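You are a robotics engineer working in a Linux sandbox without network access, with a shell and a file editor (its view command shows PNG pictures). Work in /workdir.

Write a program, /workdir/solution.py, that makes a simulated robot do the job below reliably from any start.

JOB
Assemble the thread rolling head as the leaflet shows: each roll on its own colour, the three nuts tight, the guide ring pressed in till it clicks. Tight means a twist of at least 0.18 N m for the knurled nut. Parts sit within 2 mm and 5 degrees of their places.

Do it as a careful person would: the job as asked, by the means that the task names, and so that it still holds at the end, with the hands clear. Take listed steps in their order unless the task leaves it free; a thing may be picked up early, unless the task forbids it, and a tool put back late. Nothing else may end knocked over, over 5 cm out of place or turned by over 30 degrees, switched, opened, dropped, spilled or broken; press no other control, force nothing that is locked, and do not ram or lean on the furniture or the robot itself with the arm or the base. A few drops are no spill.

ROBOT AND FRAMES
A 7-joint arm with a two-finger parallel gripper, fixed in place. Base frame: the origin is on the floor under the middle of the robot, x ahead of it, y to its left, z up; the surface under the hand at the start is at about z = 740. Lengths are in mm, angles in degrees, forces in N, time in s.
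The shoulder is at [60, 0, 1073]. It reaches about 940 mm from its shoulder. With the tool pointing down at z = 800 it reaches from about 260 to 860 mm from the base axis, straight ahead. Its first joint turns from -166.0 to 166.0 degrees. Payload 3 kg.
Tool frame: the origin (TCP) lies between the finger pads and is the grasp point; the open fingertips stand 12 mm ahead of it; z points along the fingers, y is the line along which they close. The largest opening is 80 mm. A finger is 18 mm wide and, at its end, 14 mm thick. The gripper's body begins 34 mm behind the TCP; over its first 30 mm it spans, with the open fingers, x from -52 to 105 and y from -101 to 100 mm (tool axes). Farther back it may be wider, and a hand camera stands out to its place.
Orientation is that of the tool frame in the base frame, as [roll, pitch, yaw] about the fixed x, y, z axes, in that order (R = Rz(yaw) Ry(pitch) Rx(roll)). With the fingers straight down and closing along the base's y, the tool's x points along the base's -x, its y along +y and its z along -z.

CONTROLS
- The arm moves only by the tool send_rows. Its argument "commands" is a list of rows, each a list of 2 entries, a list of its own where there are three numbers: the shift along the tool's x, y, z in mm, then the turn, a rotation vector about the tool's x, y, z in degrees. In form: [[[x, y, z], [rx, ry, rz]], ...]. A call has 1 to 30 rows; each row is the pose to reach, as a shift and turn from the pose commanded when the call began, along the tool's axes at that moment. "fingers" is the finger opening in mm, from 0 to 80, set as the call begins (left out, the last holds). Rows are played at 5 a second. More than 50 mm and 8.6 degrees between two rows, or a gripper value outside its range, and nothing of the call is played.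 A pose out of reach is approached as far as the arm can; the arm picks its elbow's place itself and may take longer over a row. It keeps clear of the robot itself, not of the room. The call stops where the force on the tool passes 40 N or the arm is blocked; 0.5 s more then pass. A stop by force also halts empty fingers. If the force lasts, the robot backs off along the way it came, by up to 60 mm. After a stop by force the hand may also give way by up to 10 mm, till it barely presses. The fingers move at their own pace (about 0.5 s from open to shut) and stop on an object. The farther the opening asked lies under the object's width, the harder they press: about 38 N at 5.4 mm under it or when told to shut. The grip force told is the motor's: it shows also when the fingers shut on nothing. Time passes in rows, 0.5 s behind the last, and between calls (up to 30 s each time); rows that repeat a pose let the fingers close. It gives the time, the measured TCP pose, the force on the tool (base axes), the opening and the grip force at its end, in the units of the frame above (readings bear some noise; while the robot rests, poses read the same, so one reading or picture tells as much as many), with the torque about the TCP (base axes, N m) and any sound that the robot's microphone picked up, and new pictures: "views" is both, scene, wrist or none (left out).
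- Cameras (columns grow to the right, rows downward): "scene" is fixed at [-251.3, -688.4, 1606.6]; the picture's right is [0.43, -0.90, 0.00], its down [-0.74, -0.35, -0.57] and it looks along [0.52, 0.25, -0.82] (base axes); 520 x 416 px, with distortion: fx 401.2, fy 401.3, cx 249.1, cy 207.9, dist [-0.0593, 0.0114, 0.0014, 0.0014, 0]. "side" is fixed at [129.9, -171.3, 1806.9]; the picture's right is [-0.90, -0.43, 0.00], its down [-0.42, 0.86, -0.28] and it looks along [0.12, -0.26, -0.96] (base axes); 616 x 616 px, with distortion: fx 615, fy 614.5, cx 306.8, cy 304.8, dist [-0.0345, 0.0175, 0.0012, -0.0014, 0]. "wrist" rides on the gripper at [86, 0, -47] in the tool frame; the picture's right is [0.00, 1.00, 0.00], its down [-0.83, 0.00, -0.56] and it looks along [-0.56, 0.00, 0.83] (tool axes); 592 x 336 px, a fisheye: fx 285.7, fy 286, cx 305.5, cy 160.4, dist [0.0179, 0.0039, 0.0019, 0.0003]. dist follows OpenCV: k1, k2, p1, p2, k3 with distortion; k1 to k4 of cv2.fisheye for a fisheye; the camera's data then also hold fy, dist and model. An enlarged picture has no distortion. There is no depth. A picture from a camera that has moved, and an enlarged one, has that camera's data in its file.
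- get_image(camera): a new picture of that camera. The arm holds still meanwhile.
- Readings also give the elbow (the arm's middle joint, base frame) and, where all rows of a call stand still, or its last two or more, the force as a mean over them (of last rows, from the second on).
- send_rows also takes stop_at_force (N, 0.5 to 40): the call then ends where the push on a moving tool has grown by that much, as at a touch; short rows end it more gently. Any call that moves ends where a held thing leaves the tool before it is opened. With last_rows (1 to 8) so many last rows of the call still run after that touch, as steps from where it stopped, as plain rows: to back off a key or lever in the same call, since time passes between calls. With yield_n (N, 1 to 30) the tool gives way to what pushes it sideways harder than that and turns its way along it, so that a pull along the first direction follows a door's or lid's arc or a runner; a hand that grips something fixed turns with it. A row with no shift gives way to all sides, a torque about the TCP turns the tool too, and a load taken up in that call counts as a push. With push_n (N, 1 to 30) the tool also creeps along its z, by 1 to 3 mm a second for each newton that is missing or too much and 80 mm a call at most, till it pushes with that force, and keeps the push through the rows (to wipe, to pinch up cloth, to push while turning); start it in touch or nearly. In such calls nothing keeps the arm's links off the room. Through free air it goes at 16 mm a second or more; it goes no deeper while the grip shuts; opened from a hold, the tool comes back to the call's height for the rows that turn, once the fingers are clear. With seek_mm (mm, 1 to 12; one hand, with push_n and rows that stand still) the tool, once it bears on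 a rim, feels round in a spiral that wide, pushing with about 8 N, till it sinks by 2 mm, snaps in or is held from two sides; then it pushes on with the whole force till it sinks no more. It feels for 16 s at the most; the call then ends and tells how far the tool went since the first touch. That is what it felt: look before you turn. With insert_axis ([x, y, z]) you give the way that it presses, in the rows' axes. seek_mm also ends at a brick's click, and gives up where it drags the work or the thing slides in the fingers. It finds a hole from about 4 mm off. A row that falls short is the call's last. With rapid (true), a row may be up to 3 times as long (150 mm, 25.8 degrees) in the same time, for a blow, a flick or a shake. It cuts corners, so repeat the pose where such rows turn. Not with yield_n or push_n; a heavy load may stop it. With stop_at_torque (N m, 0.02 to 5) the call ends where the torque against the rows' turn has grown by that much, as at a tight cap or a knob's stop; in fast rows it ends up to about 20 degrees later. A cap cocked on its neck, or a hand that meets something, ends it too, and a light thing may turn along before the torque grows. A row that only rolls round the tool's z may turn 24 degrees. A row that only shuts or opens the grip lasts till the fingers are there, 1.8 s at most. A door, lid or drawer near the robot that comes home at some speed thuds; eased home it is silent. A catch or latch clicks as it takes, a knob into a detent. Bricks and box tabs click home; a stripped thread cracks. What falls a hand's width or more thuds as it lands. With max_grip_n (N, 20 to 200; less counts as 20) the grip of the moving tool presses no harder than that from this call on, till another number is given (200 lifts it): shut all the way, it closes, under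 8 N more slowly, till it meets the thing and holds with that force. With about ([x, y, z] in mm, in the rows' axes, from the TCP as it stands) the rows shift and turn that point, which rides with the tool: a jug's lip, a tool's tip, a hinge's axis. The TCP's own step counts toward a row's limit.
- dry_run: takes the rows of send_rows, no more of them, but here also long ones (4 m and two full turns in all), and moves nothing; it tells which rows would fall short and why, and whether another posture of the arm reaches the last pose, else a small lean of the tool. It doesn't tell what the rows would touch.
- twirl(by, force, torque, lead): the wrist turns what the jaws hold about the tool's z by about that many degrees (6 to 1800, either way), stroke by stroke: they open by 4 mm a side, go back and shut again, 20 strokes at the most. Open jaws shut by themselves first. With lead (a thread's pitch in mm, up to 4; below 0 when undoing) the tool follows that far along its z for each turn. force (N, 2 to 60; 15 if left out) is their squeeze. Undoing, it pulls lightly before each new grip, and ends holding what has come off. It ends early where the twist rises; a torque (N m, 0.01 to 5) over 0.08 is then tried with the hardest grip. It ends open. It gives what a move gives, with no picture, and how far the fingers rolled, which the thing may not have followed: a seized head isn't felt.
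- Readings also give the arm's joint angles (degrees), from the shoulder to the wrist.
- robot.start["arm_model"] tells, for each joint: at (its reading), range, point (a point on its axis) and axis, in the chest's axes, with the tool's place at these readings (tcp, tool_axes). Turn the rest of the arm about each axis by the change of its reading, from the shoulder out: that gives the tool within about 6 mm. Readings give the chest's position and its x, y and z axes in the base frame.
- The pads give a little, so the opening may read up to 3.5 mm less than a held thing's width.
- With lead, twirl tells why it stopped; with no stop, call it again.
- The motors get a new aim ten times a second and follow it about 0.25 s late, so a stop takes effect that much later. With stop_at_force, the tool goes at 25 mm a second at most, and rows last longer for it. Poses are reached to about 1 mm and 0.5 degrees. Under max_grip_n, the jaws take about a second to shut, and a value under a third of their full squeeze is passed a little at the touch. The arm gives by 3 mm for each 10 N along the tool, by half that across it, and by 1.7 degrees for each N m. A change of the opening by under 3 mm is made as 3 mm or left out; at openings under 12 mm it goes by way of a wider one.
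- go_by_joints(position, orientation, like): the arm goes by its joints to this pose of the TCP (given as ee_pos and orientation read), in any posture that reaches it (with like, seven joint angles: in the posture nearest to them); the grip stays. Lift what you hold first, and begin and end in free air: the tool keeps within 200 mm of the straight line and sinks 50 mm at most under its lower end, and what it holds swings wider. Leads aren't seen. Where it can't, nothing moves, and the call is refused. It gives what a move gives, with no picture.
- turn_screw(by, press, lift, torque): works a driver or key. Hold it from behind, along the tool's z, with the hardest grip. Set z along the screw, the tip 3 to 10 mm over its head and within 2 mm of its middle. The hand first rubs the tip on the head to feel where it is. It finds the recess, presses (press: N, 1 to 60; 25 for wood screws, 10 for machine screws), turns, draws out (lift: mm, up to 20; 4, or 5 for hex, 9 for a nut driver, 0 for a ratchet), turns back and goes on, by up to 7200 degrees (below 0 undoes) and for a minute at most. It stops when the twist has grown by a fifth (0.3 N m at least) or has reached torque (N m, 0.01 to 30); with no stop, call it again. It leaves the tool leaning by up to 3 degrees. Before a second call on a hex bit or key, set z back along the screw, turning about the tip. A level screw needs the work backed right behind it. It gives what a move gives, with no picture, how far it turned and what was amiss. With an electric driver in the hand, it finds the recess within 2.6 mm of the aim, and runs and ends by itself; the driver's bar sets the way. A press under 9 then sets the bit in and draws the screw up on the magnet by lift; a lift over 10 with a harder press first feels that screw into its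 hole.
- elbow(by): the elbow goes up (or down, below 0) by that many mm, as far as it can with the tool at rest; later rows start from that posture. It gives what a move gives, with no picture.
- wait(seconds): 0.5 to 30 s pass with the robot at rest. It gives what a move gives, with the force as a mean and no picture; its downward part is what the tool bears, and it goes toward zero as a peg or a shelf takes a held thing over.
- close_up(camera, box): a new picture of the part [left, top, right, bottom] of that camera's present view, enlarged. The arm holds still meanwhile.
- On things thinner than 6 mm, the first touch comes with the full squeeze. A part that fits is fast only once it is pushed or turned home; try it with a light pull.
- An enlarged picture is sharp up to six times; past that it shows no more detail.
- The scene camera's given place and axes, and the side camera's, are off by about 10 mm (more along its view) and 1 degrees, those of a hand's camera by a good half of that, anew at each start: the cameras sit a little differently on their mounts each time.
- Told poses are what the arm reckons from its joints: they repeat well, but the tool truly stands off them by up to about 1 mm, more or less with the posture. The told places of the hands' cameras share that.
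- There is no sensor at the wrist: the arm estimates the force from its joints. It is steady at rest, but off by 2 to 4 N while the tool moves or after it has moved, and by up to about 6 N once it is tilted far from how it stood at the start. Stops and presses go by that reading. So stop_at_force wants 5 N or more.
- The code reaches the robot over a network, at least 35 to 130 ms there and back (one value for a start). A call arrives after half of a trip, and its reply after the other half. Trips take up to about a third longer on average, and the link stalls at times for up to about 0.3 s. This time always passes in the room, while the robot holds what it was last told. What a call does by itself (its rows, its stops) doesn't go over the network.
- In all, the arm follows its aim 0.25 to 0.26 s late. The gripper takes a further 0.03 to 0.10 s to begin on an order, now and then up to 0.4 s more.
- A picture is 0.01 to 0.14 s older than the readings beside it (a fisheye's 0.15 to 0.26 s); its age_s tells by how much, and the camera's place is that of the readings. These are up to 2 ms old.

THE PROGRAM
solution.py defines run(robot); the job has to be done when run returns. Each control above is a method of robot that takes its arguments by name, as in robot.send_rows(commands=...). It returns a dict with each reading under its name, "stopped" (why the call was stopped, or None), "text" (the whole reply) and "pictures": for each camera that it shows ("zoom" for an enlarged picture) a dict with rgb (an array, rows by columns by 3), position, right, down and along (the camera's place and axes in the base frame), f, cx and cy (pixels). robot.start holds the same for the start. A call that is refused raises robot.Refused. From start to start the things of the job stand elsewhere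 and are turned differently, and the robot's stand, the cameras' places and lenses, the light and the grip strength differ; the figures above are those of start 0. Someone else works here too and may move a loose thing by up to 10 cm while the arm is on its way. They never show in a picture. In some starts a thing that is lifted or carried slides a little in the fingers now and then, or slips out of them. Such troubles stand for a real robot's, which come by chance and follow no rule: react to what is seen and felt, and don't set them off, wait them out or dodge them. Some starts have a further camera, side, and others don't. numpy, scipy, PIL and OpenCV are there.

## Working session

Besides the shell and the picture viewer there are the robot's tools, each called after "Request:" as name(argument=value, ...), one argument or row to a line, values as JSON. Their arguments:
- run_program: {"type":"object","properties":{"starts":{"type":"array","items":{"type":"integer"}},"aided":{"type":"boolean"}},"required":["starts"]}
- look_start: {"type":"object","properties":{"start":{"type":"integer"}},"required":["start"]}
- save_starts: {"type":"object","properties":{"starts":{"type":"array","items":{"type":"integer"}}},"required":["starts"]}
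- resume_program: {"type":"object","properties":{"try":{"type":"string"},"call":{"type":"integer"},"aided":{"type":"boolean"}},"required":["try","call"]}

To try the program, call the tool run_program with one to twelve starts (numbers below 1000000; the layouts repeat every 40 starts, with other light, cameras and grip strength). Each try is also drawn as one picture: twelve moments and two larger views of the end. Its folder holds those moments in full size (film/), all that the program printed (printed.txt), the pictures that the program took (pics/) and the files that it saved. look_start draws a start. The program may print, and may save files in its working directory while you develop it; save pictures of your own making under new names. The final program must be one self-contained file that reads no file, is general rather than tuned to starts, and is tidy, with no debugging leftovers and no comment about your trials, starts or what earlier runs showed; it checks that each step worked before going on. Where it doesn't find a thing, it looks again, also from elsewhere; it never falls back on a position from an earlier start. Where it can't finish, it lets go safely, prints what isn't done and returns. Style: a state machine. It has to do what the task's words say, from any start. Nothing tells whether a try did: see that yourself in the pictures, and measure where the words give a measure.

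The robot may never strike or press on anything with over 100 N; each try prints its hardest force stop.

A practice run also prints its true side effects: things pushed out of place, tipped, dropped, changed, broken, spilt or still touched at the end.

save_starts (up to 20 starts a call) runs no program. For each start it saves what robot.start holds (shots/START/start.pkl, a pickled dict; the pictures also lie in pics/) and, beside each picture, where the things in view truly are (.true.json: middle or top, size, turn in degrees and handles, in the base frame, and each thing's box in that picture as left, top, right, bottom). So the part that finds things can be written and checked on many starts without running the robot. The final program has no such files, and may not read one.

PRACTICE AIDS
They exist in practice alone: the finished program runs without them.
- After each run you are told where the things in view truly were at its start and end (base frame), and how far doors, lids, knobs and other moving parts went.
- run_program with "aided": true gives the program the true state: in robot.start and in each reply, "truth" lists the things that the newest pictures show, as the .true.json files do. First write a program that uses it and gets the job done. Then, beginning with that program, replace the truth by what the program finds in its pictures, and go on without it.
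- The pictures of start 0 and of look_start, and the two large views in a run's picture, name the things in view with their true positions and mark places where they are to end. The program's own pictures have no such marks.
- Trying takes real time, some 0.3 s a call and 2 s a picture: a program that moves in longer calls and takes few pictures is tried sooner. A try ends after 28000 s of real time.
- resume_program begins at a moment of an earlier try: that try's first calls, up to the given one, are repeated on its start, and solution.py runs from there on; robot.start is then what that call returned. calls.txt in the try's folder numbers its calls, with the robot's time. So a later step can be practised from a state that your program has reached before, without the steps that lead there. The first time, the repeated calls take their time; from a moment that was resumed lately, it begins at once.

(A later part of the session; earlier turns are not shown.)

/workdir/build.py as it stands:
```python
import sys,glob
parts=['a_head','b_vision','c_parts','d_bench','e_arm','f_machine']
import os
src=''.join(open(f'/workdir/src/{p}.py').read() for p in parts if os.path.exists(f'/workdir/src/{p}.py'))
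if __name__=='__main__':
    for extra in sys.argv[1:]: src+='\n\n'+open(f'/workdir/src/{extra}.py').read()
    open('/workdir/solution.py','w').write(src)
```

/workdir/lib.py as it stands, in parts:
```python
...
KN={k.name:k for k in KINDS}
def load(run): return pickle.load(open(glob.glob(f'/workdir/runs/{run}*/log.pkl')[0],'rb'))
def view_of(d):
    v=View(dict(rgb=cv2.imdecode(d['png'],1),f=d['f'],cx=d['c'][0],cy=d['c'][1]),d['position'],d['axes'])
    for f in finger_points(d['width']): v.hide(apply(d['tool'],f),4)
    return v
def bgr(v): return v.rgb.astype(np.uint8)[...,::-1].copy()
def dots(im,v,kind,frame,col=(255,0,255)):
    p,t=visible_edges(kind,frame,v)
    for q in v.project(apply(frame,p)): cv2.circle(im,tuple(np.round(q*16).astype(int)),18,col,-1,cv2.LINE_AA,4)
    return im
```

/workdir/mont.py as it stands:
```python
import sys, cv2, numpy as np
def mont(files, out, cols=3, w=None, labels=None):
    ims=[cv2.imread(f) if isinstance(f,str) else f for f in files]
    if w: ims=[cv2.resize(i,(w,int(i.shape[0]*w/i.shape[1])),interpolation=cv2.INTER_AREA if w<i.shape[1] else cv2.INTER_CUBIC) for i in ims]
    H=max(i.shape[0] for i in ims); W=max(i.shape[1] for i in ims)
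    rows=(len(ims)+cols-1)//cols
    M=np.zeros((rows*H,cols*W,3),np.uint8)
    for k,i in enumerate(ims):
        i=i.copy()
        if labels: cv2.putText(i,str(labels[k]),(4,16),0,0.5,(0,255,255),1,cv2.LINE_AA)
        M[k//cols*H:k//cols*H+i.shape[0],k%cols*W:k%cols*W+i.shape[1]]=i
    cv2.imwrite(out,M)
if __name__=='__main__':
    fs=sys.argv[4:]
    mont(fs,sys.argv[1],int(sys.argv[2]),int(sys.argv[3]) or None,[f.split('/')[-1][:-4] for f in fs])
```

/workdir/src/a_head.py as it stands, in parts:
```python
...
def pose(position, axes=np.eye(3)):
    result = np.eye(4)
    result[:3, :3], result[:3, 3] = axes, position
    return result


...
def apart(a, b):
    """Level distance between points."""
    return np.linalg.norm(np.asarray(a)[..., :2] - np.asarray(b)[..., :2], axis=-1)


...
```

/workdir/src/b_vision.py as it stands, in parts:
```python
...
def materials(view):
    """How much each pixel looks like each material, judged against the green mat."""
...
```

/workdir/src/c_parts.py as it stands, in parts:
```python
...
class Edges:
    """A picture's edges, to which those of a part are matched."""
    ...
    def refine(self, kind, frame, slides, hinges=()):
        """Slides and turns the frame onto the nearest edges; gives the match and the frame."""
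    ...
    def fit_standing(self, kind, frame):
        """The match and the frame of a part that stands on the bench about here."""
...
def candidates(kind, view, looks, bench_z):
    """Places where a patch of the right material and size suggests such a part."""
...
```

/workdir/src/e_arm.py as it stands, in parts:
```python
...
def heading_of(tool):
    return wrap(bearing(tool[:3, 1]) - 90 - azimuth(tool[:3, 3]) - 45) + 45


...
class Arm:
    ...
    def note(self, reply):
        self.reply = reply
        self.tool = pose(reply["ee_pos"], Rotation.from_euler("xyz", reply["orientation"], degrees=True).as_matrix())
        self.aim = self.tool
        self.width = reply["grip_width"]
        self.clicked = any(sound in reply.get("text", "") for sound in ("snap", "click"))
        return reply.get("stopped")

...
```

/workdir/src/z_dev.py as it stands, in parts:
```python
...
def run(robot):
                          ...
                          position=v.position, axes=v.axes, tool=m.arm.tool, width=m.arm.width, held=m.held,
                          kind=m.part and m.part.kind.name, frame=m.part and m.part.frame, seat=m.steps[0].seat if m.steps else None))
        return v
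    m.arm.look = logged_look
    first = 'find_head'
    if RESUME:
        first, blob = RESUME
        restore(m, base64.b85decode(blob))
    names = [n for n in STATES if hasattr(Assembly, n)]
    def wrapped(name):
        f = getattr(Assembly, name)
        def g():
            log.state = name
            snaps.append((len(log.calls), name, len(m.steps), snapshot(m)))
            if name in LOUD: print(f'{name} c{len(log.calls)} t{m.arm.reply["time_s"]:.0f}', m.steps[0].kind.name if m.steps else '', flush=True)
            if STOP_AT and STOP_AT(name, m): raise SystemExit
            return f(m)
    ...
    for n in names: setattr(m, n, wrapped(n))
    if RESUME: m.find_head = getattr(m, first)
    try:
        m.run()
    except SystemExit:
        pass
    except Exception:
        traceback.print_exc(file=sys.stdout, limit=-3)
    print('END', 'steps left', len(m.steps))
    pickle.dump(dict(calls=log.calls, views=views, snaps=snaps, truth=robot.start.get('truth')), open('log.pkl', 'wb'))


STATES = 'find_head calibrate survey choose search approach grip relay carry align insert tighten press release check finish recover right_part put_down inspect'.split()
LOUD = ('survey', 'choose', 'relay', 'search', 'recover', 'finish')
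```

```bash
cd /workdir && python3 - <<'E'
p='/workdir/src/e_arm.py'; s=open(p).read()
s=s.replace('''        self.clicked = any(sound in reply.get("text", "") for sound in ("snap", "click"))
''','''        self.clicked = any(sound in str(reply.get("heard")) for sound in ("snap", "click"))
''')
open(p,'w').write(s)
p='/workdir/src/z_dev.py'; s=open(p).read()
s=s.replace("""    names = [n for""","""    out = open('dev.txt', 'w'); real = sys.stdout; sys.stdout = out
    names = [n for""")
s=s.replace("""    print('END', 'steps left', len(m.steps))
""","""    print('END', 'steps left', len(m.steps))
    sys.stdout = real; out.close()
    print(''.join([l[:150] + '\\n' for l in open('dev.txt').read().split('\\n') if l and not l.startswith(('  ', 'choose', 'survey', 'relay', 'finish')) or l.startswith('  !')][-14:]), end='')
""")
open(p,'w').write(s)
E
python3 build.py z_dev
```

```text
(no output)
```

Request:
run_program(
  starts=[0,1,3,5],
  aided=true,
)

```text
start 0: the program ran to its end; ended at 347 s after 179 calls; force stops 0; side effects: none; picture: runs/012_start0/film.png
truly, at the start (base frame, mm): roll spindle middle [525.0, -423.0, 763.0], turned 14.0 degrees; bronze bush middle [395.0, -532.0, 753.0], turned 31.0 degrees; red thread roll middle [182.0, -311.0, 753.0], turned 100.0 degrees; spacer sleeve middle [153.0, -491.0, 753.0], turned 92.0 degrees; roll spindle middle [560.0, -116.0, 763.0], turned -8.0 degrees; bronze bush middle [327.0, -564.0, 753.0], turned 53.0 degrees; yellow thread roll middle [380.0, -182.0, 753.0], turned 165.0 degrees; spacer sleeve middle [-30.0, -533.0, 753.0], turned 85.0 degrees; roll spindle middle [419.0, -493.0, 763.0], turned 48.0 degrees; bronze bush middle [496.0, -230.0, 753.0], turned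 173.0 degrees; blue thread roll middle [279.0, -262.0, 753.0], turned -169.0 degrees; spacer sleeve middle [201.0, -588.0, 753.0], turned -144.0 degrees; head plate middle [122.0, -676.0, 748.0], turned 62.0 degrees; knurled nut middle [139.0, -542.0, 748.0], turned 119.0 degrees; knurled nut middle [-81.0, -567.0, 748.0], turned 178.0 degrees; knurled nut middle [199.0, -748.0, 748.0], turned 99.0 degrees
truly, at the end (base frame, mm): roll spindle middle [246.0, -485.0, 820.0], turned -11.0 degrees; bronze bush middle [247.0, -485.0, 823.0], turned 52.0 degrees; red thread roll middle [231.0, -430.0, 823.0], turned 65.0 degrees; spacer sleeve middle [153.0, -491.0, 753.0], turned 92.0 degrees; roll spindle middle [286.0, -444.0, 819.0], turned -56.0 degrees; bronze bush middle [231.0, -429.0, 823.0], turned -145.0 degrees; yellow thread roll middle [286.0, -443.0, 823.0], turned 180.0 degrees; spacer sleeve middle [-30.0, -533.0, 753.0], turned 85.0 degrees; roll spindle middle [231.0, -429.0, 819.0], turned 63.0 degrees; bronze bush middle [286.0, -443.0, 823.0], turned 129.0 degrees; blue thread roll middle [247.0, -485.0, 823.0], turned 180.0 degrees; spacer sleeve middle [201.0, -588.0, 753.0], turned -144.0 degrees; head plate middle [122.0, -676.0, 748.0], turned 62.0 degrees; knurled nut middle [139.0, -542.0, 748.0], turned 119.0 degrees; knurled nut middle [-81.0, -567.0, 748.0], turned 178.0 degrees; knurled nut middle [199.0, -748.0, 748.0], turned 99.0 degrees
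  ! 57 insert [286.1, -445.0, 836.5] 13.2 stopped in row 2: it sank and bears again, or is held from two sides; the commanded pose is now the measured
bronze bush: not seen
recover c63 t119 bronze bush
spacer sleeve: not seen
recover c151 t292 spacer sleeve
spacer sleeve: not seen
recover c165 t319 spacer sleeve
spacer sleeve: not seen
recover c179 t347 spacer sleeve
END steps left 8

start 1: the program ran to its end; ended at 559 s after 280 calls; force stops 1, the hardest at 40 N; side effects: head nut1 is still touched; picture: runs/012_start1/film.png
truly, at the start (base frame, mm): roll spindle middle [557.0, 522.0, 763.0], turned -33.0 degrees; bronze bush middle [272.0, 430.0, 753.0], turned 153.0 degrees; red thread roll middle [264.0, 511.0, 753.0], turned 117.0 degrees; spacer sleeve middle [604.0, 200.0, 753.0], turned 10.0 degrees; roll spindle middle [410.0, 738.0, 763.0], turned 42.0 degrees; bronze bush middle [224.0, 612.0, 753.0], turned 77.0 degrees; yellow thread roll middle [132.0, 591.0, 753.0], turned -23.0 degrees; spacer sleeve middle [489.0, 134.0, 753.0], turned -167.0 degrees; roll spindle middle [188.0, 647.0, 763.0], turned -161.0 degrees; bronze bush middle [334.0, 709.0, 753.0], turned -70.0 degrees; blue thread roll middle [195.0, 405.0, 753.0], turned -89.0 degrees; spacer sleeve middle [597.0, 305.0, 753.0], turned -40.0 degrees; head plate middle [340.0, 236.0, 748.0], turned 79.0 degrees; knurled nut middle [656.0, 54.0, 748.0], turned 94.0 degrees; knurled nut middle [690.0, 159.0, 748.0], turned -152.0 degrees; knurled nut middle [627.0, 360.0, 748.0], turned -110.0 degrees
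truly, at the end (base frame, mm): roll spindle middle [429.0, 373.0, 820.0], turned -63.0 degrees; bronze bush middle [429.0, 373.0, 823.0], turned 148.0 degrees; red thread roll middle [429.0, 373.0, 823.0], turned 112.0 degrees; spacer sleeve middle [489.0, 433.0, 823.0], turned 15.0 degrees; roll spindle middle [484.0, 387.0, 820.0], turned 18.0 degrees; bronze bush middle [485.0, 388.0, 823.0], turned 32.0 degrees; yellow thread roll middle [444.0, 428.0, 823.0], turned -45.0 degrees; spacer sleeve middle [402.0, 410.0, 823.0], turned -37.0 degrees; roll spindle middle [444.0, 428.0, 819.0], turned 169.0 degrees; bronze bush middle [444.0, 428.0, 823.0], turned -116.0 degrees; blue thread roll middle [485.0, 388.0, 823.0], turned -178.0 degrees; spacer sleeve middle [466.0, 346.0, 823.0], turned 56.0 degrees; head plate middle [443.0, 398.0, 845.0], turned 75.0 degrees; knurled nut middle [656.0, 54.0, 748.0], turned 94.0 degrees; knurled nut middle [466.0, 347.0, 869.0], turned -129.0 degrees; knurled nut middle [466.0, 346.0, 852.0], turned -116.0 degrees
  ! 124 carry [347.3, 418.6, 935.4] 0.0 stopped in row 12: the held thing left the tool; the commanded pose is now the measured one thud
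blue thread roll: the arm did not get there (stopped in row 12: the held thing left the tool; the commanded pose is now the measured one)
recover c124 t218 blue thread roll
yellow thread roll: not seen
recover c150 t266 yellow thread roll
  ! 257 tighten [466.1, 345.2, 864.4] 24.5 stopped in row 8: the force on the tool passed its limit at 40 N (the readings are from after the stop); th
knurled nut: the hand met something while it turned
recover c257 t505 knurled nut
  ! 258 recover [466.6, 345.7, 930.7] 0.0 stopped in row 3: the held thing left the tool; the commanded pose is now the measured one None
knurled nut: the arm did not get there (stopped in row 3: the held thing left the tool; the commanded pose is now the measured one)
recover c258 t506 knurled nut
knurled nut: the part does not go in
recover c280 t559 knurled nut
END steps left 4

start 3: the program ran to its end; ended at 96 s after 53 calls; force stops 0; side effects: none; picture: runs/012_start3/film.png
truly, at the start (base frame, mm): roll spindle middle [283.0, 224.0, 763.0], turned 81.0 degrees; bronze bush middle [266.0, 309.0, 753.0], turned -68.0 degrees; red thread roll middle [490.0, 442.0, 753.0], turned 154.0 degrees; spacer sleeve middle [481.0, 38.0, 753.0], turned 131.0 degrees; roll spindle middle [409.0, 380.0, 763.0], turned 137.0 degrees; bronze bush middle [206.0, 433.0, 753.0], turned -55.0 degrees; yellow thread roll middle [136.0, 491.0, 753.0], turned -81.0 degrees; spacer sleeve middle [547.0, 163.0, 753.0], turned 110.0 degrees; roll spindle middle [300.0, 409.0, 763.0], turned 72.0 degrees; bronze bush middle [240.0, 405.0, 753.0], turned -142.0 degrees; blue thread roll middle [597.0, 349.0, 753.0], turned 117.0 degrees; spacer sleeve middle [574.0, 219.0, 753.0], turned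 115.0 degrees; head plate middle [611.0, 95.0, 748.0], turned -47.0 degrees; knurled nut middle [754.0, 152.0, 748.0], turned 55.0 degrees; knurled nut middle [738.0, -84.0, 748.0], turned 128.0 degrees; knurled nut middle [868.0, 118.0, 748.0], turned 106.0 degrees
truly, at the end (base frame, mm): roll spindle middle [283.0, 224.0, 763.0], turned 81.0 degrees; bronze bush middle [266.0, 309.0, 753.0], turned -68.0 degrees; red thread roll middle [490.0, 442.0, 753.0], turned 154.0 degrees; spacer sleeve middle [481.0, 38.0, 753.0], turned 131.0 degrees; roll spindle middle [409.0, 380.0, 763.0], turned 137.0 degrees; bronze bush middle [206.0, 433.0, 753.0], turned -55.0 degrees; yellow thread roll middle [136.0, 491.0, 753.0], turned -81.0 degrees; spacer sleeve middle [547.0, 163.0, 753.0], turned 110.0 degrees; roll spindle middle [300.0, 409.0, 763.0], turned 72.0 degrees; bronze bush middle [240.0, 405.0, 753.0], turned -142.0 degrees; blue thread roll middle [597.0, 349.0, 753.0], turned 117.0 degrees; spacer sleeve middle [574.0, 219.0, 753.0], turned 115.0 degrees; head plate middle [611.0, 95.0, 748.0], turned -47.0 degrees; knurled nut middle [754.0, 152.0, 748.0], turned 55.0 degrees; knurled nut middle [738.0, -84.0, 748.0], turned 128.0 degrees; knurled nut middle [868.0, 118.0, 748.0], turned 106.0 degrees
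roll spindle: not seen
recover c25 t46 roll spindle
roll spindle: not seen
recover c39 t71 roll spindle
roll spindle: not seen
recover c53 t96 roll spindle
END steps left 17

start 5: the program ran to its end; ended at 170 s after 99 calls; force stops 0; side effects: none; picture: runs/012_start5/film.png
truly, at the start (base frame, mm): roll spindle middle [377.0, 430.0, 763.0], turned 107.0 degrees; bronze bush middle [559.0, 2.0, 753.0], turned -178.0 degrees; red thread roll middle [150.0, 395.0, 753.0], turned -86.0 degrees; spacer sleeve middle [678.0, 283.0, 753.0], turned 130.0 degrees; roll spindle middle [479.0, 354.0, 763.0], turned 66.0 degrees; bronze bush middle [548.0, 413.0, 753.0], turned 13.0 degrees; yellow thread roll middle [357.0, 227.0, 753.0], turned 135.0 degrees; spacer sleeve middle [788.0, 22.0, 753.0], turned -97.0 degrees; roll spindle middle [424.0, 251.0, 763.0], turned -125.0 degrees; bronze bush middle [337.0, 572.0, 753.0], turned 86.0 degrees; blue thread roll middle [599.0, 345.0, 753.0], turned -16.0 degrees; spacer sleeve middle [720.0, -194.0, 753.0], turned 37.0 degrees; head plate middle [715.0, 164.0, 748.0], turned -136.0 degrees; knurled nut middle [652.0, 24.0, 748.0], turned 51.0 degrees; knurled nut middle [803.0, -82.0, 748.0], turned 132.0 degrees; knurled nut middle [662.0, -109.0, 748.0], turned 8.0 degrees
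truly, at the end (base frame, mm): roll spindle middle [377.0, 430.0, 763.0], turned 107.0 degrees; bronze bush middle [559.0, 2.0, 753.0], turned -178.0 degrees; red thread roll middle [150.0, 395.0, 753.0], turned -86.0 degrees; spacer sleeve middle [678.0, 283.0, 753.0], turned 130.0 degrees; roll spindle middle [590.0, 211.0, 819.0], turned 26.0 degrees; bronze bush middle [548.0, 413.0, 753.0], turned 13.0 degrees; yellow thread roll middle [357.0, 227.0, 753.0], turned 135.0 degrees; spacer sleeve middle [788.0, 22.0, 753.0], turned -97.0 degrees; roll spindle middle [535.0, 196.0, 819.0], turned -105.0 degrees; bronze bush middle [337.0, 572.0, 753.0], turned 86.0 degrees; blue thread roll middle [599.0, 345.0, 753.0], turned -16.0 degrees; spacer sleeve middle [720.0, -194.0, 753.0], turned 37.0 degrees; head plate middle [715.0, 164.0, 748.0], turned -136.0 degrees; knurled nut middle [652.0, 24.0, 748.0], turned 51.0 degrees; knurled nut middle [803.0, -82.0, 748.0], turned 132.0 degrees; knurled nut middle [662.0, -109.0, 748.0], turned 8.0 degrees
roll spindle: not seen
recover c35 t60 roll spindle
roll spindle: not seen
recover c48 t82 roll spindle
roll spindle: not seen
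recover c73 t124 roll spindle
roll spindle: not seen
recover c86 t147 roll spindle
roll spindle: not seen
recover c99 t170 roll spindle
END steps left 15
```

```bash
cd /workdir && cat runs/012_start1/dev.txt | cut -c1-130 | grep -v '^choose' | awk 'NR<140' | tail -95
```

```text
survey c13 t24 roll spindle
  inhand 0.73 [ 0.14  0.32 -0.  ] [0. 0. 0.] w 13.1
  inhand 0.73 [0.06 0.31 0.08] [0. 0. 0.] w 13.1
  left 0.1 [-0.3, -2.4, 5.5] short 0
  check 0.78 [-0.1  0.   1. ]
relay c39 t68 roll spindle
  inhand 0.53 [0.2  0.17 0.  ] [0. 0. 0.] w 13.1
  inhand 0.49 [ 0.76  0.15 -0.47] [0.  0.8 0. ] w 13.1
  left -0.2 [-1.1, 0.0, 4.0] short 0
  check 0.75 [ 0.3 -0.1  0.6]
  inhand 0.60 [-0.82  0.01  0.  ] [0. 0. 0.] w 13.1
  inhand 0.58 [-1.76  0.05  0.5 ] [ 0.  -2.8 -0. ] w 13.1
  left 12.6 [-0.8, -2.9, 1.8] short 0
  ! 65 insert [443.1, 426.9, 836.3] 13.1 stopped in row 2: it sank and bears again, or is held from two sides; the commanded pose 
  seek left -0.0 [0.2, -2.3, 1.4] stopped in row 2: it sank and bears again, or is held from two sides; the commanded pose is now 
  check 0.75 [ 0.1 -0.   0.8]
  inhand 0.49 [-0.88  0.19  0.  ] [0. 0. 0.] w 20.9
  inhand 0.49 [-1.06  0.19  0.12] [ 0.  -0.2 -0. ] w 20.9
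  left -0.2 [-0.7, -2.2, 3.2] short 0
  check 0.57 [ 0.2  0.1 -0.5]
  inhand 0.45 [0.65 0.25 0.  ] [0. 0. 0.] w 20.9
  inhand 0.48 [0.1  0.29 0.36] [ 0.  -0.4 -0. ] w 20.9
  left 0.1 [0.3, -1.5, 3.0] short 0
  check 0.61 [ 0.  -0.   1.3]
  inhand 0.47 [-0.77  0.26 -0.  ] [0. 0. 0.] w 20.9
  inhand 0.50 [-1.    0.27 -0.15] [ 0.  -2.5 -0. ] w 20.9
  left 0.0 [-1.3, -0.6, 2.9] short 0
  check 0.59 [ 0.2 -0.2  0.5]
  inhand 0.64 [-0.51  0.1  -0.  ] [0. 0. 0.] w 44.6
  inhand 0.64 [-0.76  0.09  0.16] [-0.  0.  0.] w 44.6
  left 0.1 [-0.7, -2.1, 1.4] short 0
  check 0.64 [ 0.2 -0.   0.8]
  ! 124 carry [347.3, 418.6, 935.4] 0.0 stopped in row 12: the held thing left the tool; the commanded pose is now the measured on
blue thread roll: the arm did not get there (stopped in row 12: the held thing left the tool; the commanded pose is now the measur
recover c124 t218 blue thread roll
survey c126 t220 blue thread roll
  inhand 0.57 [ 0.17  0.2  -0.  ] [0. 0. 0.] w 43.4
  inhand 0.59 [-0.4   0.25  0.27] [-0.  -0.1 -0. ] w 43.4
  left 0.2 [-0.4, -0.7, 1.5] short 0
  check 0.54 [ 0.1 -0.1  1.6]
yellow thread roll: not seen
recover c150 t266 yellow thread roll
survey c152 t268 yellow thread roll
  inhand 0.63 [ 0.18  0.23 -0.  ] [0. 0. 0.] w 43.9
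  inhand 0.63 [-0.02  0.22 -0.05] [ 0.  -0.3  0. ] w 43.9
  left -0.5 [-0.6, -1.3, -0.4] short 12
  check 0.75 [ 0.3 -0.   0.3]
  inhand 0.45 [-0.06  0.12  0.  ] [0. 0. 0.] w 14.9
  inhand 0.45 [-0.93  0.19  0.44] [ 0.  -1.9  0. ] w 14.9
  left -0.0 [-1.8, -2.0, 4.4] short 0
  check 0.49 [0.1 0.  1.2]
  inhand 0.68 [-0.37  0.37  0.  ] [0. 0. 0.] w 15.1
  inhand 0.66 [-0.33  0.35 -0.34] [-0.  -3.1  0. ] w 15.1
  left -0.3 [-0.3, 0.2, 4.1] short 0
  check 0.55 [ 0.  -0.   0.7]
  inhand 0.50 [ 0.12  0.21 -0.  ] [0. 0. 0.] w 14.9
  inhand 0.50 [-0.67  0.27  0.5 ] [-0.  -1.1 -0. ] w 14.9
  left 0.1 [0.2, -2.0, 2.0] short 0
  check 0.57 [0.  0.2 0.4]
  inhand 0.64 [0.11 0.18 0.  ] [-0.   0.   0.4] w 38.2
  inhand 0.64 [0.12 0.18 0.01] [-0.   0.   0.4] w 38.2
  left 0.0 [0.6, -0.3, -0.8] short 0
  check 0.65 [ 0.3 -0.2  0.6]
  inhand 0.46 [0.07 0.22 0.  ] [0. 0. 0.] w 24.7
  inhand 0.46 [-0.18  0.21  0.13] [ 0. -0. -0.] w 24.7
  left -0.4 [-0.8, -2.0, 4.7] short 0
  ! 257 tighten [466.1, 345.2, 864.4] 24.5 stopped in row 8: the force on the tool passed its limit at 40 N (the readings are from
knurled nut: the hand met something while it turned
recover c257 t505 knurled nut
  ! 258 recover [466.6, 345.7, 930.7] 0.0 stopped in row 3: the held thing left the tool; the commanded pose is now the measured o
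knurled nut: the arm did not get there (stopped in row 3: the held thing left the tool; the commanded pose is now the measured one
recover c258 t506 knurled nut
survey c260 t508 knurled nut
  inhand 0.49 [ 0.21  0.24 -0.  ] [0. 0. 0.] w 24.8
  inhand 0.49 [ 1.03  0.22 -0.3 ] [0.  0.4 0. ] w 24.8
  left 8.7 [-1.8, -1.6, 1.8] short 0
  seek left 8.7 [-2.7, -2.4, 8.6] stops so far: 1, the hardest at 40 N
knurled nut: the part does not go in
recover c280 t559 knurled nut
END steps left 4
```

```bash
cd /workdir && cat > t_app.py <<'E'
from lib import *
ims=[]
for run in sys.argv[1:]:
    L=load(run); seen=set()
    bad=[s[0] for s in L['snaps'] if s[1]=='recover']
    for d in L['views']:
        if d['state']=='approach' and d['call'] in bad and (d['kind'],tuple(np.round(d['frame'][:2,3]/20))) not in seen:
            seen.add((d['kind'],tuple(np.round(d['frame'][:2,3]/20))))
            v=view_of(d); k=KN[d['kind']]; looks=materials(v); E=Edges(v)
            print(run,d['call'],k.name,[(round(float(p.sureness),2),round(float(apart(p.middle,d['frame'][:3,3])),1),round(float(E.fit_standing(k,p.frame)[0]),2)) for p in candidates(k,v,looks,740)],'direct',round(float(E.fit_standing(k,d['frame'])[0]),2))
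            pal=dict(mat=(0,90,0),steel=(255,255,255),black=(255,0,255),gold=(0,200,255),red=(0,0,255),blue=(255,80,0))
            ims+=[dots(bgr(v),v,k,d['frame']),np.clip(sum(looks[k][...,None]*np.array(pal[k]) for k in pal),0,255).astype(np.uint8)]
mont(ims,'v/a.png',6,320)
E
python3 t_app.py 012_start0 012_start1 012_start3 012_start5
```

```text
012_start0 63 bronze bush [] direct 0.13
012_start0 151 spacer sleeve [(0.72, 10.1, 0.76), (0.64, 9.4, 0.76), (0.72, 10.0, 0.76), (0.73, 10.1, 0.76)] direct 0.76
012_start1 150 yellow thread roll [] direct 0.07
012_start3 25 roll spindle [(0.61, 56.3, 0.09), (0.96, 1.9, 0.55), (0.52, 51.0, 0.18), (0.52, 51.7, 0.19), (0.57, 63.7, 0.12), (0.7, 103.3, 0.21), (0.7, 102.8, 0.21), (0.57, 102.5, 0.12), (0.63, 103.0, 0.21)] direct 0.56
012_start5 35 roll spindle [(0.81, 2.9, 0.43), (0.53, 97.3, 0.16), (0.59, 111.8, 0.13)] direct 0.42
012_start5 73 roll spindle [(0.54, 102.7, 0.16)] direct 0.45
```

View /workdir/v/a.png

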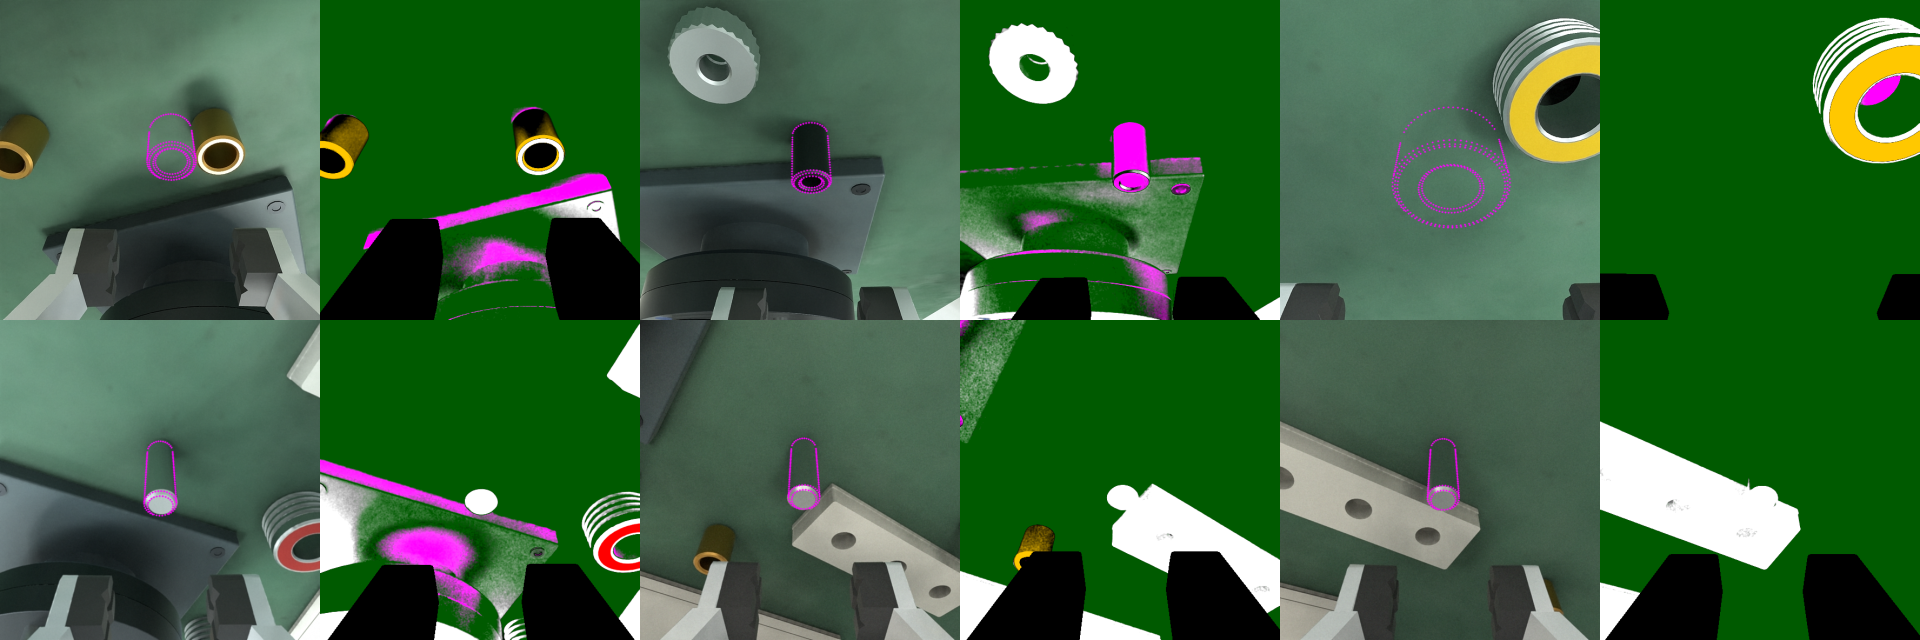

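```bash
cd /workdir && python3 - <<'E'
from lib import *
L=load('012_start1')
for i,c in enumerate(L['calls']):
    r=c[3]
    if 233<=i<=257 and c[1]=='send_rows':
        t=pose(r['ee_pos'],Rotation.from_euler('xyz',r['orientation'],degrees=True).as_matrix())
        print(i,c[0],c[2].get('fingers'),np.round(c[2]['commands'][-1][1][2]),r['ee_pos'],round(heading_of(t)),r['force'],r['moment'][2],r['grip_width'],r['joint angles'][2],r['joint angles'][6])
for i in range(118,137):
    c=L['calls'][i]; r=c[3]
    T=[(t['centre'],t['tilt']) for t in r.get('truth',[]) or [] if 'blue' in t['name']]
    print(i,c[0],c[1],r.get('time_s'),r.get('ee_pos'),r.get('grip_width'),T)
print([s['seat'][:3,3] for s in L['views'][-3:]])
E
```

```text
234 align None -0.0 [465.2, 345.9, 878.7] 22 [-0.2, -1.5, 1.4] -0.09 24.7 16.9 -16.3
235 insert None 0.0 [465.7, 345.6, 872.1] 22 [-0.8, -2.0, 4.7] -0.03 24.7 16.7 -16.0
236 tighten 0 92.0 [465.7, 345.6, 871.8] -70 [1.0, -2.1, 4.2] -0.2 24.7 3.5 71.1
237 tighten 34.0 -235.0 [465.5, 346.2, 871.1] 165 [-0.3, -1.5, 0.2] -0.23 34.6 40.8 -148.5
238 tighten 0 235.0 [465.7, 345.7, 869.9] -70 [-1.4, -1.9, 1.7] -0.12 24.5 4.2 71.7
239 tighten 34.0 -235.0 [466.1, 345.5, 869.5] 165 [-0.3, -0.6, 1.2] -0.21 34.4 39.5 -148.8
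240 tighten 0 235.0 [465.6, 345.8, 868.9] -70 [-1.3, -1.1, 1.1] -0.08 24.5 3.2 71.4
241 tighten 34.0 -235.0 [465.9, 345.8, 869.4] 165 [-1.7, 0.2, 1.1] -0.16 34.4 39.6 -148.3
242 tighten 0 235.0 [465.7, 345.7, 868.6] -70 [-0.9, -1.7, 0.4] -0.12 24.7 3.3 71.8
243 tighten 34.0 -235.0 [466.4, 345.2, 868.2] 165 [-0.2, -0.9, 1.8] -0.05 34.6 39.4 -148.6
244 tighten 0 235.0 [465.6, 345.6, 866.8] -70 [0.1, -0.7, 2.3] -0.1 24.8 2.8 71.3
245 tighten 34.0 -235.0 [465.3, 346.3, 867.1] 166 [-0.7, -1.4, 1.5] -0.06 33.8 39.1 -149.0
246 tighten 0 235.0 [465.8, 345.8, 866.2] -70 [-0.1, -1.6, 1.1] -0.04 24.8 2.3 71.3
247 tighten 34.0 -235.0 [466.0, 345.7, 866.7] 165 [-0.2, -1.2, 1.5] -0.07 33.8 39.1 -148.7
248 tighten 0 235.0 [465.4, 345.6, 866.2] -70 [-0.1, -0.4, 0.5] -0.14 24.8 2.4 71.3
249 tighten 34.0 -235.0 [465.2, 345.8, 866.2] 165 [-0.1, -2.8, 0.3] -0.11 33.8 39.2 -148.6
250 tighten 0 235.0 [465.9, 345.3, 864.7] -70 [-1.5, -0.6, 0.4] -0.21 24.5 2.1 70.8
251 tighten 34.0 -235.0 [465.6, 345.5, 865.0] 166 [0.0, 0.0, 1.6] -0.15 34.6 38.7 -148.8
252 tighten 0 235.0 [465.8, 345.7, 863.9] -70 [-1.6, 0.9, 1.6] -0.26 24.5 1.9 70.7
253 tighten 34.0 -235.0 [466.0, 345.3, 865.8] 165 [-0.2, -0.7, 1.2] -0.18 34.4 38.4 -149.0
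254 tighten 0 235.0 [465.8, 345.7, 865.3] -70 [-1.3, -2.8, 1.4] -0.05 24.8 1.8 70.6
255 tighten 34.0 -235.0 [466.2, 345.7, 864.9] 165 [-0.5, -1.6, 1.6] -0.13 33.8 38.2 -148.2
256 tighten 0 235.0 [466.1, 345.2, 864.4] 95 [2.1, 0.3, 1.1] 0.17 24.5 26.6 -83.6
257 recover None -0.0 [466.6, 345.7, 930.7] 94 [-0.6, 0.2, 0.3] -0.22 0.0 30.3 -88.3
118 approach send_rows 209.7 [195.1, 405.0, 818.4] 60.7 [([195.0, 405.0, 753.0], 0)]
119 approach close_up None None None [([195.0, 405.0, 753.0], 0)]
120 grip send_rows 211.0 [194.1, 404.9, 783.2] 60.7 [([195.0, 405.0, 753.0], 0)]
121 grip send_rows 212.6 [195.0, 405.0, 763.8] 60.7 [([195.0, 405.0, 753.0], 0)]
122 grip send_rows 214.0 [194.9, 404.7, 763.7] 44.6 [([195.0, 405.0, 753.0], 0)]
123 carry send_rows 217.8 [347.3, 418.6, 935.4] 0.0 [([281.0, 424.0, 753.0], 0)]
124 recover send_rows 218.7 [347.1, 418.7, 935.6] 0.0 [([281.0, 424.0, 753.0], 0)]
125 recover send_rows 219.9 [347.1, 418.7, 935.6] 79.9 [([281.0, 424.0, 753.0], 0)]
126 survey send_rows 224.2 [684.8, 140.6, 1082.0] 79.9 [([281.0, 424.0, 753.0], 0)]
127 survey close_up None None None [([281.0, 424.0, 753.0], 0)]
128 survey send_rows 227.2 [521.9, 302.9, 1082.4] 79.9 [([281.0, 424.0, 753.0], 0)]
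129 survey close_up None None None [([281.0, 424.0, 753.0], 0)]
130 survey send_rows 229.9 [359.4, 466.0, 1082.4] 79.9 [([281.0, 424.0, 753.0], 0)]
131 survey close_up None None None [([281.0, 424.0, 753.0], 0)]
132 survey send_rows 232.7 [197.0, 629.2, 1082.9] 79.9 [([281.0, 424.0, 753.0], 0)]
133 survey close_up None None None [([281.0, 424.0, 753.0], 0)]
134 approach send_rows 238.9 [280.4, 423.0, 917.0] 61.0 [([281.0, 424.0, 753.0], 0)]
135 approach send_rows 240.2 [280.8, 423.1, 817.5] 61.0 [([281.0, 424.0, 753.0], 0)]
136 approach close_up None None None [([281.0, 424.0, 753.0], 0)]
[array([465.51, 345.64, 843.73]), array([465.51, 345.64, 843.73]), array([465.51, 345.64, 843.73])]
```

```bash
cd /workdir
python3 - <<'E'
from lib import *
for run in ('008','012_start0','012_start1','012_start5'):
    L=load(run)
    q=np.array([c[3]['joint angles'] for c in L['calls'] if 'joint angles' in c[3]]); ff=[c[3]['finger_force'] for c in L['calls'] if c[0]=='carry' and 'finger_force' in c[3]]
    print(run,q.min(0),q.max(0),np.median(ff))
    out=[]
    for d in L['views']:
        if d['state']=='align':
            v=view_of(d); k=KN[d['kind']]; fr=d['tool']@d['held']; y=d['tool'][:3,1]
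            m,f=Edges(v).refine(k,fr,(np.cross(y,Z),y)); out.append((k.name[-4:],round(float(d['held'][0,3]),1),round(float((np.linalg.inv(d['tool'])@f)[0,3]),1)))
    print(out)
S=pickle.load(open('shots/0/start.pkl','rb')); print([(j['at'],j['range']) for j in S['arm_model']['joints']] if 'joints' in S['arm_model'] else S['arm_model'])
E
cat src/c_parts.py | sed -n 1,80p
```

```text
008 [ 28.2  -6.6 -83.2  48.2 -13.4   5.7 -97.1] [122.1  76.8  -6.3 166.9  45.9  94.3  72.2] 37.0
[('ndle', 0.5, 0.6), ('ndle', 0.0, 0.6), ('ndle', -0.2, 0.1), ('bush', -0.1, 0.2), ('bush', 0.4, 0.2), ('bush', -0.4, 0.1), ('roll', 0.2, -0.2), ('roll', 0.6, -0.2), ('roll', 0.3, -0.7), ('eeve', -0.1, -0.4), ('eeve', -0.6, 0.0), ('eeve', -0.3, 0.1), ('late', -0.5, -0.3)]
012_start0 [ -62.9  -58.2 -143.7   57.8  -48.1   11.2 -193.3] [ 67.8  59.8 -18.9 163.9  74.3 104.7  71.8] 37.9
[('ndle', 0.5, 0.5), ('ndle', 0.2, 0.7), ('ndle', 0.2, 0.3), ('bush', -0.6, 0.3), ('bush', 0.4, 0.2), ('bush', 0.6, 1.5), ('roll', 0.2, 0.5), ('roll', 0.0, 0.5), ('roll', -0.6, -0.2)]
012_start1 [  -1.4  -16.7  -23.9   51.2  -24.1    3.6 -149. ] [ 77.4  70.4  40.8 160.5  21.7  94.9  74.3] 44.9
[('ndle', 1.0, 1.1), ('ndle', 0.1, 0.3), ('ndle', -0.1, -0.9), ('bush', 0.0, -0.8), ('bush', -0.2, 0.4), ('bush', -0.1, -0.9), ('roll', -0.1, -0.6), ('roll', 0.5, 0.6), ('roll', 0.5, 0.7), ('eeve', 0.1, 0.0), ('eeve', 0.4, 0.0), ('eeve', -0.0, 0.1), ('late', -0.3, -0.3), (' nut', -0.1, -0.0), (' nut', 0.1, 0.3)]
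012_start5 [ 27.3   4.4 -77.1  71.1  -4.5  17.7 -94. ] [124.   44.4 -27.3 147.8  40.   89.6  65.1] 37.2
[('ndle', -0.1, -0.6), ('ndle', -0.3, 0.1)]
{'at': [-5.91, -21.4, -10.29, 146.69, -4.59, 54.51, -12.83], 'range': [[-164.0, 164.0], [-99.0, 99.0], [-164.0, 164.0], [6.0, 174.0], [-164.0, 164.0], [-33.0, 179.0], [-209.0, 119.0]], 'point': [[60.0, 0.0, 0.0], [60.0, 0.0, 0.0], [-54.7, 11.9, 294.2], [19.0, -10.6, 323.8], [368.8, -97.0, 167.7], [368.8, -97.0, 167.7], [454.6, -116.5, 60.7]], 'axis': [[0.0, 0.0, 1.0], [0.1029, 0.9947, 0.0], [-0.363, 0.0376, 0.931], [0.2666, 0.9616, 0.0652], [0.7937, -0.1807, -0.5808], [0.2221, 0.975, 0.0001], [-0.0002, 0.0001, -1.0]], 'slides': [False, False, False, False, False, False, False], 'tcp': [454.6, -116.5, -39.3], 'tool_axes': [[-1.0, 0.0001, 0.0002], [0.0001, 1.0, 0.0001], [-0.0002, 0.0001, -1.0]]}
# ---------------------------------------------------------------- the parts

@dataclass(eq=False)
class Kind:
    """A kind of part. Its origin is the middle of its foot and its z axis points up."""
    name: str
    material: str
    radius: float       # where the fingers take it
    height: float
    bore: float         # radius of its hole
    chamfer: float
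    grip_depth: float   # how far the fingertips reach below its top
    shoulder: float = 0.0   # height at which the gripped wall begins
    collar: float = 0.0     # radius below that height
    rest: float = 0.0       # how far over its seat it rests until it is screwed or pressed home
    top_only: bool = False  # whether only the edges of its top are to be matched

    @property
    def width(self):
        return 2 * self.radius

    @cached_property
    def crown(self):
        return replace(self, top_only=True)

    @property
    def extent(self):
        return PLATE_REACH if self is PLATE else self.radius


SPINDLE = Kind("roll spindle", "steel", 7.0, 47.0, 0.0, 1.5, 19.0)
BUSH = Kind("bronze bush", "gold", 11.0, 26.4, 7.25, 1.0, 17.0)
ROLLS = [Kind(colour + " thread roll", colour.replace("yellow", "gold"), 22.5, 26.0, 11.25, 1.0, 14.0)
         for colour in COLOURS]
SLEEVE = Kind("spacer sleeve", "black", 8.0, 27.0, 4.3, 0.8, 17.0)
PLATE = Kind("head plate", "steel", 19.4, 17.0, 14.7, 0.85, 8.5, 7.0)
NUT = Kind("knurled nut", "steel", 13.0, 17.0, 4.3, 0.8, 8.0, 7.0, 8.0, 7.9)
RING = Kind("guide ring", "gold", 18.0, 20.2, 11.1, 0.85, 8.5, 10.2, 14.5, 1.1)
KINDS = [PLATE, *ROLLS, RING, NUT, BUSH, SLEEVE, SPINDLE]

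PLATE_THICKNESS = 7.0
PLATE_REACH = 63.5
PLATE_HOLES = [(SEAT_CIRCLE, 0, 7.45), (STUD_CIRCLE, 60, 4.45)]   # circle, first angle, radius


def circle_edges(centre, radius, faces):
    """Rows of point, tangent and the two adjoining faces' normals, given as (outward, up)."""
    angles = np.linspace(0, 360, int(np.clip(5 * radius, 24, 72)), endpoint=False)
    return np.stack([centre + polar(radius, angles), polar(1, angles + 90),
                     *(polar(out, angles, up) for out, up in faces)], 1)


@cache
def crease_edges(kind):
    """The circles at which a part's faces meet."""
    cut, top, slope = kind.chamfer, kind.height, np.sqrt(0.5)
    circles = []
    for z, up, radius in ((top, 1, kind.radius), (0.0, -1, kind.collar or kind.radius)):
        circles += [(z, radius - cut, (0, up), (slope, up * slope)),
                    (z - up * cut, radius, (1, 0), (slope, up * slope))]
        if kind.bore:
            circles += [(z, kind.bore + cut, (0, up), (-slope, up * slope)),
                        (z - up * cut, kind.bore, (-slope, up * slope), (-slope, up * slope))]
    if kind is PLATE:
        holes = [circle_edges(polar(circle, first + 120 * i, PLATE_THICKNESS), radius, [(0, 1), (0, 1)])
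                 for circle, first, radius in PLATE_HOLES for i in range(3)]
        return np.vstack(holes + [crease_edges(PLATE.crown)])
    if kind.collar:
        circles[5] = (kind.shoulder + cut, kind.radius, (1, 0), (slope, -slope))
    if kind.name.endswith("roll"):
        circles[2] = (top, 12.45, (0, 1), (0, 1))
        circles.append((top, 20.5, (0, 1), (0, 1)))
    return np.vstack([circle_edges(z * Z, r, faces) for z, r, *faces in circles if z > top / 2 + 2 or not kind.top_only])


def visible_edges(kind, frame, view):
    """Points and tangents (in the part's frame) of the edges that the view shows."""
    eye = apply(np.linalg.inv(frame), view.position)
    edges = crease_edges(kind)
    sight = unit(eye - edges[:, 0])
```

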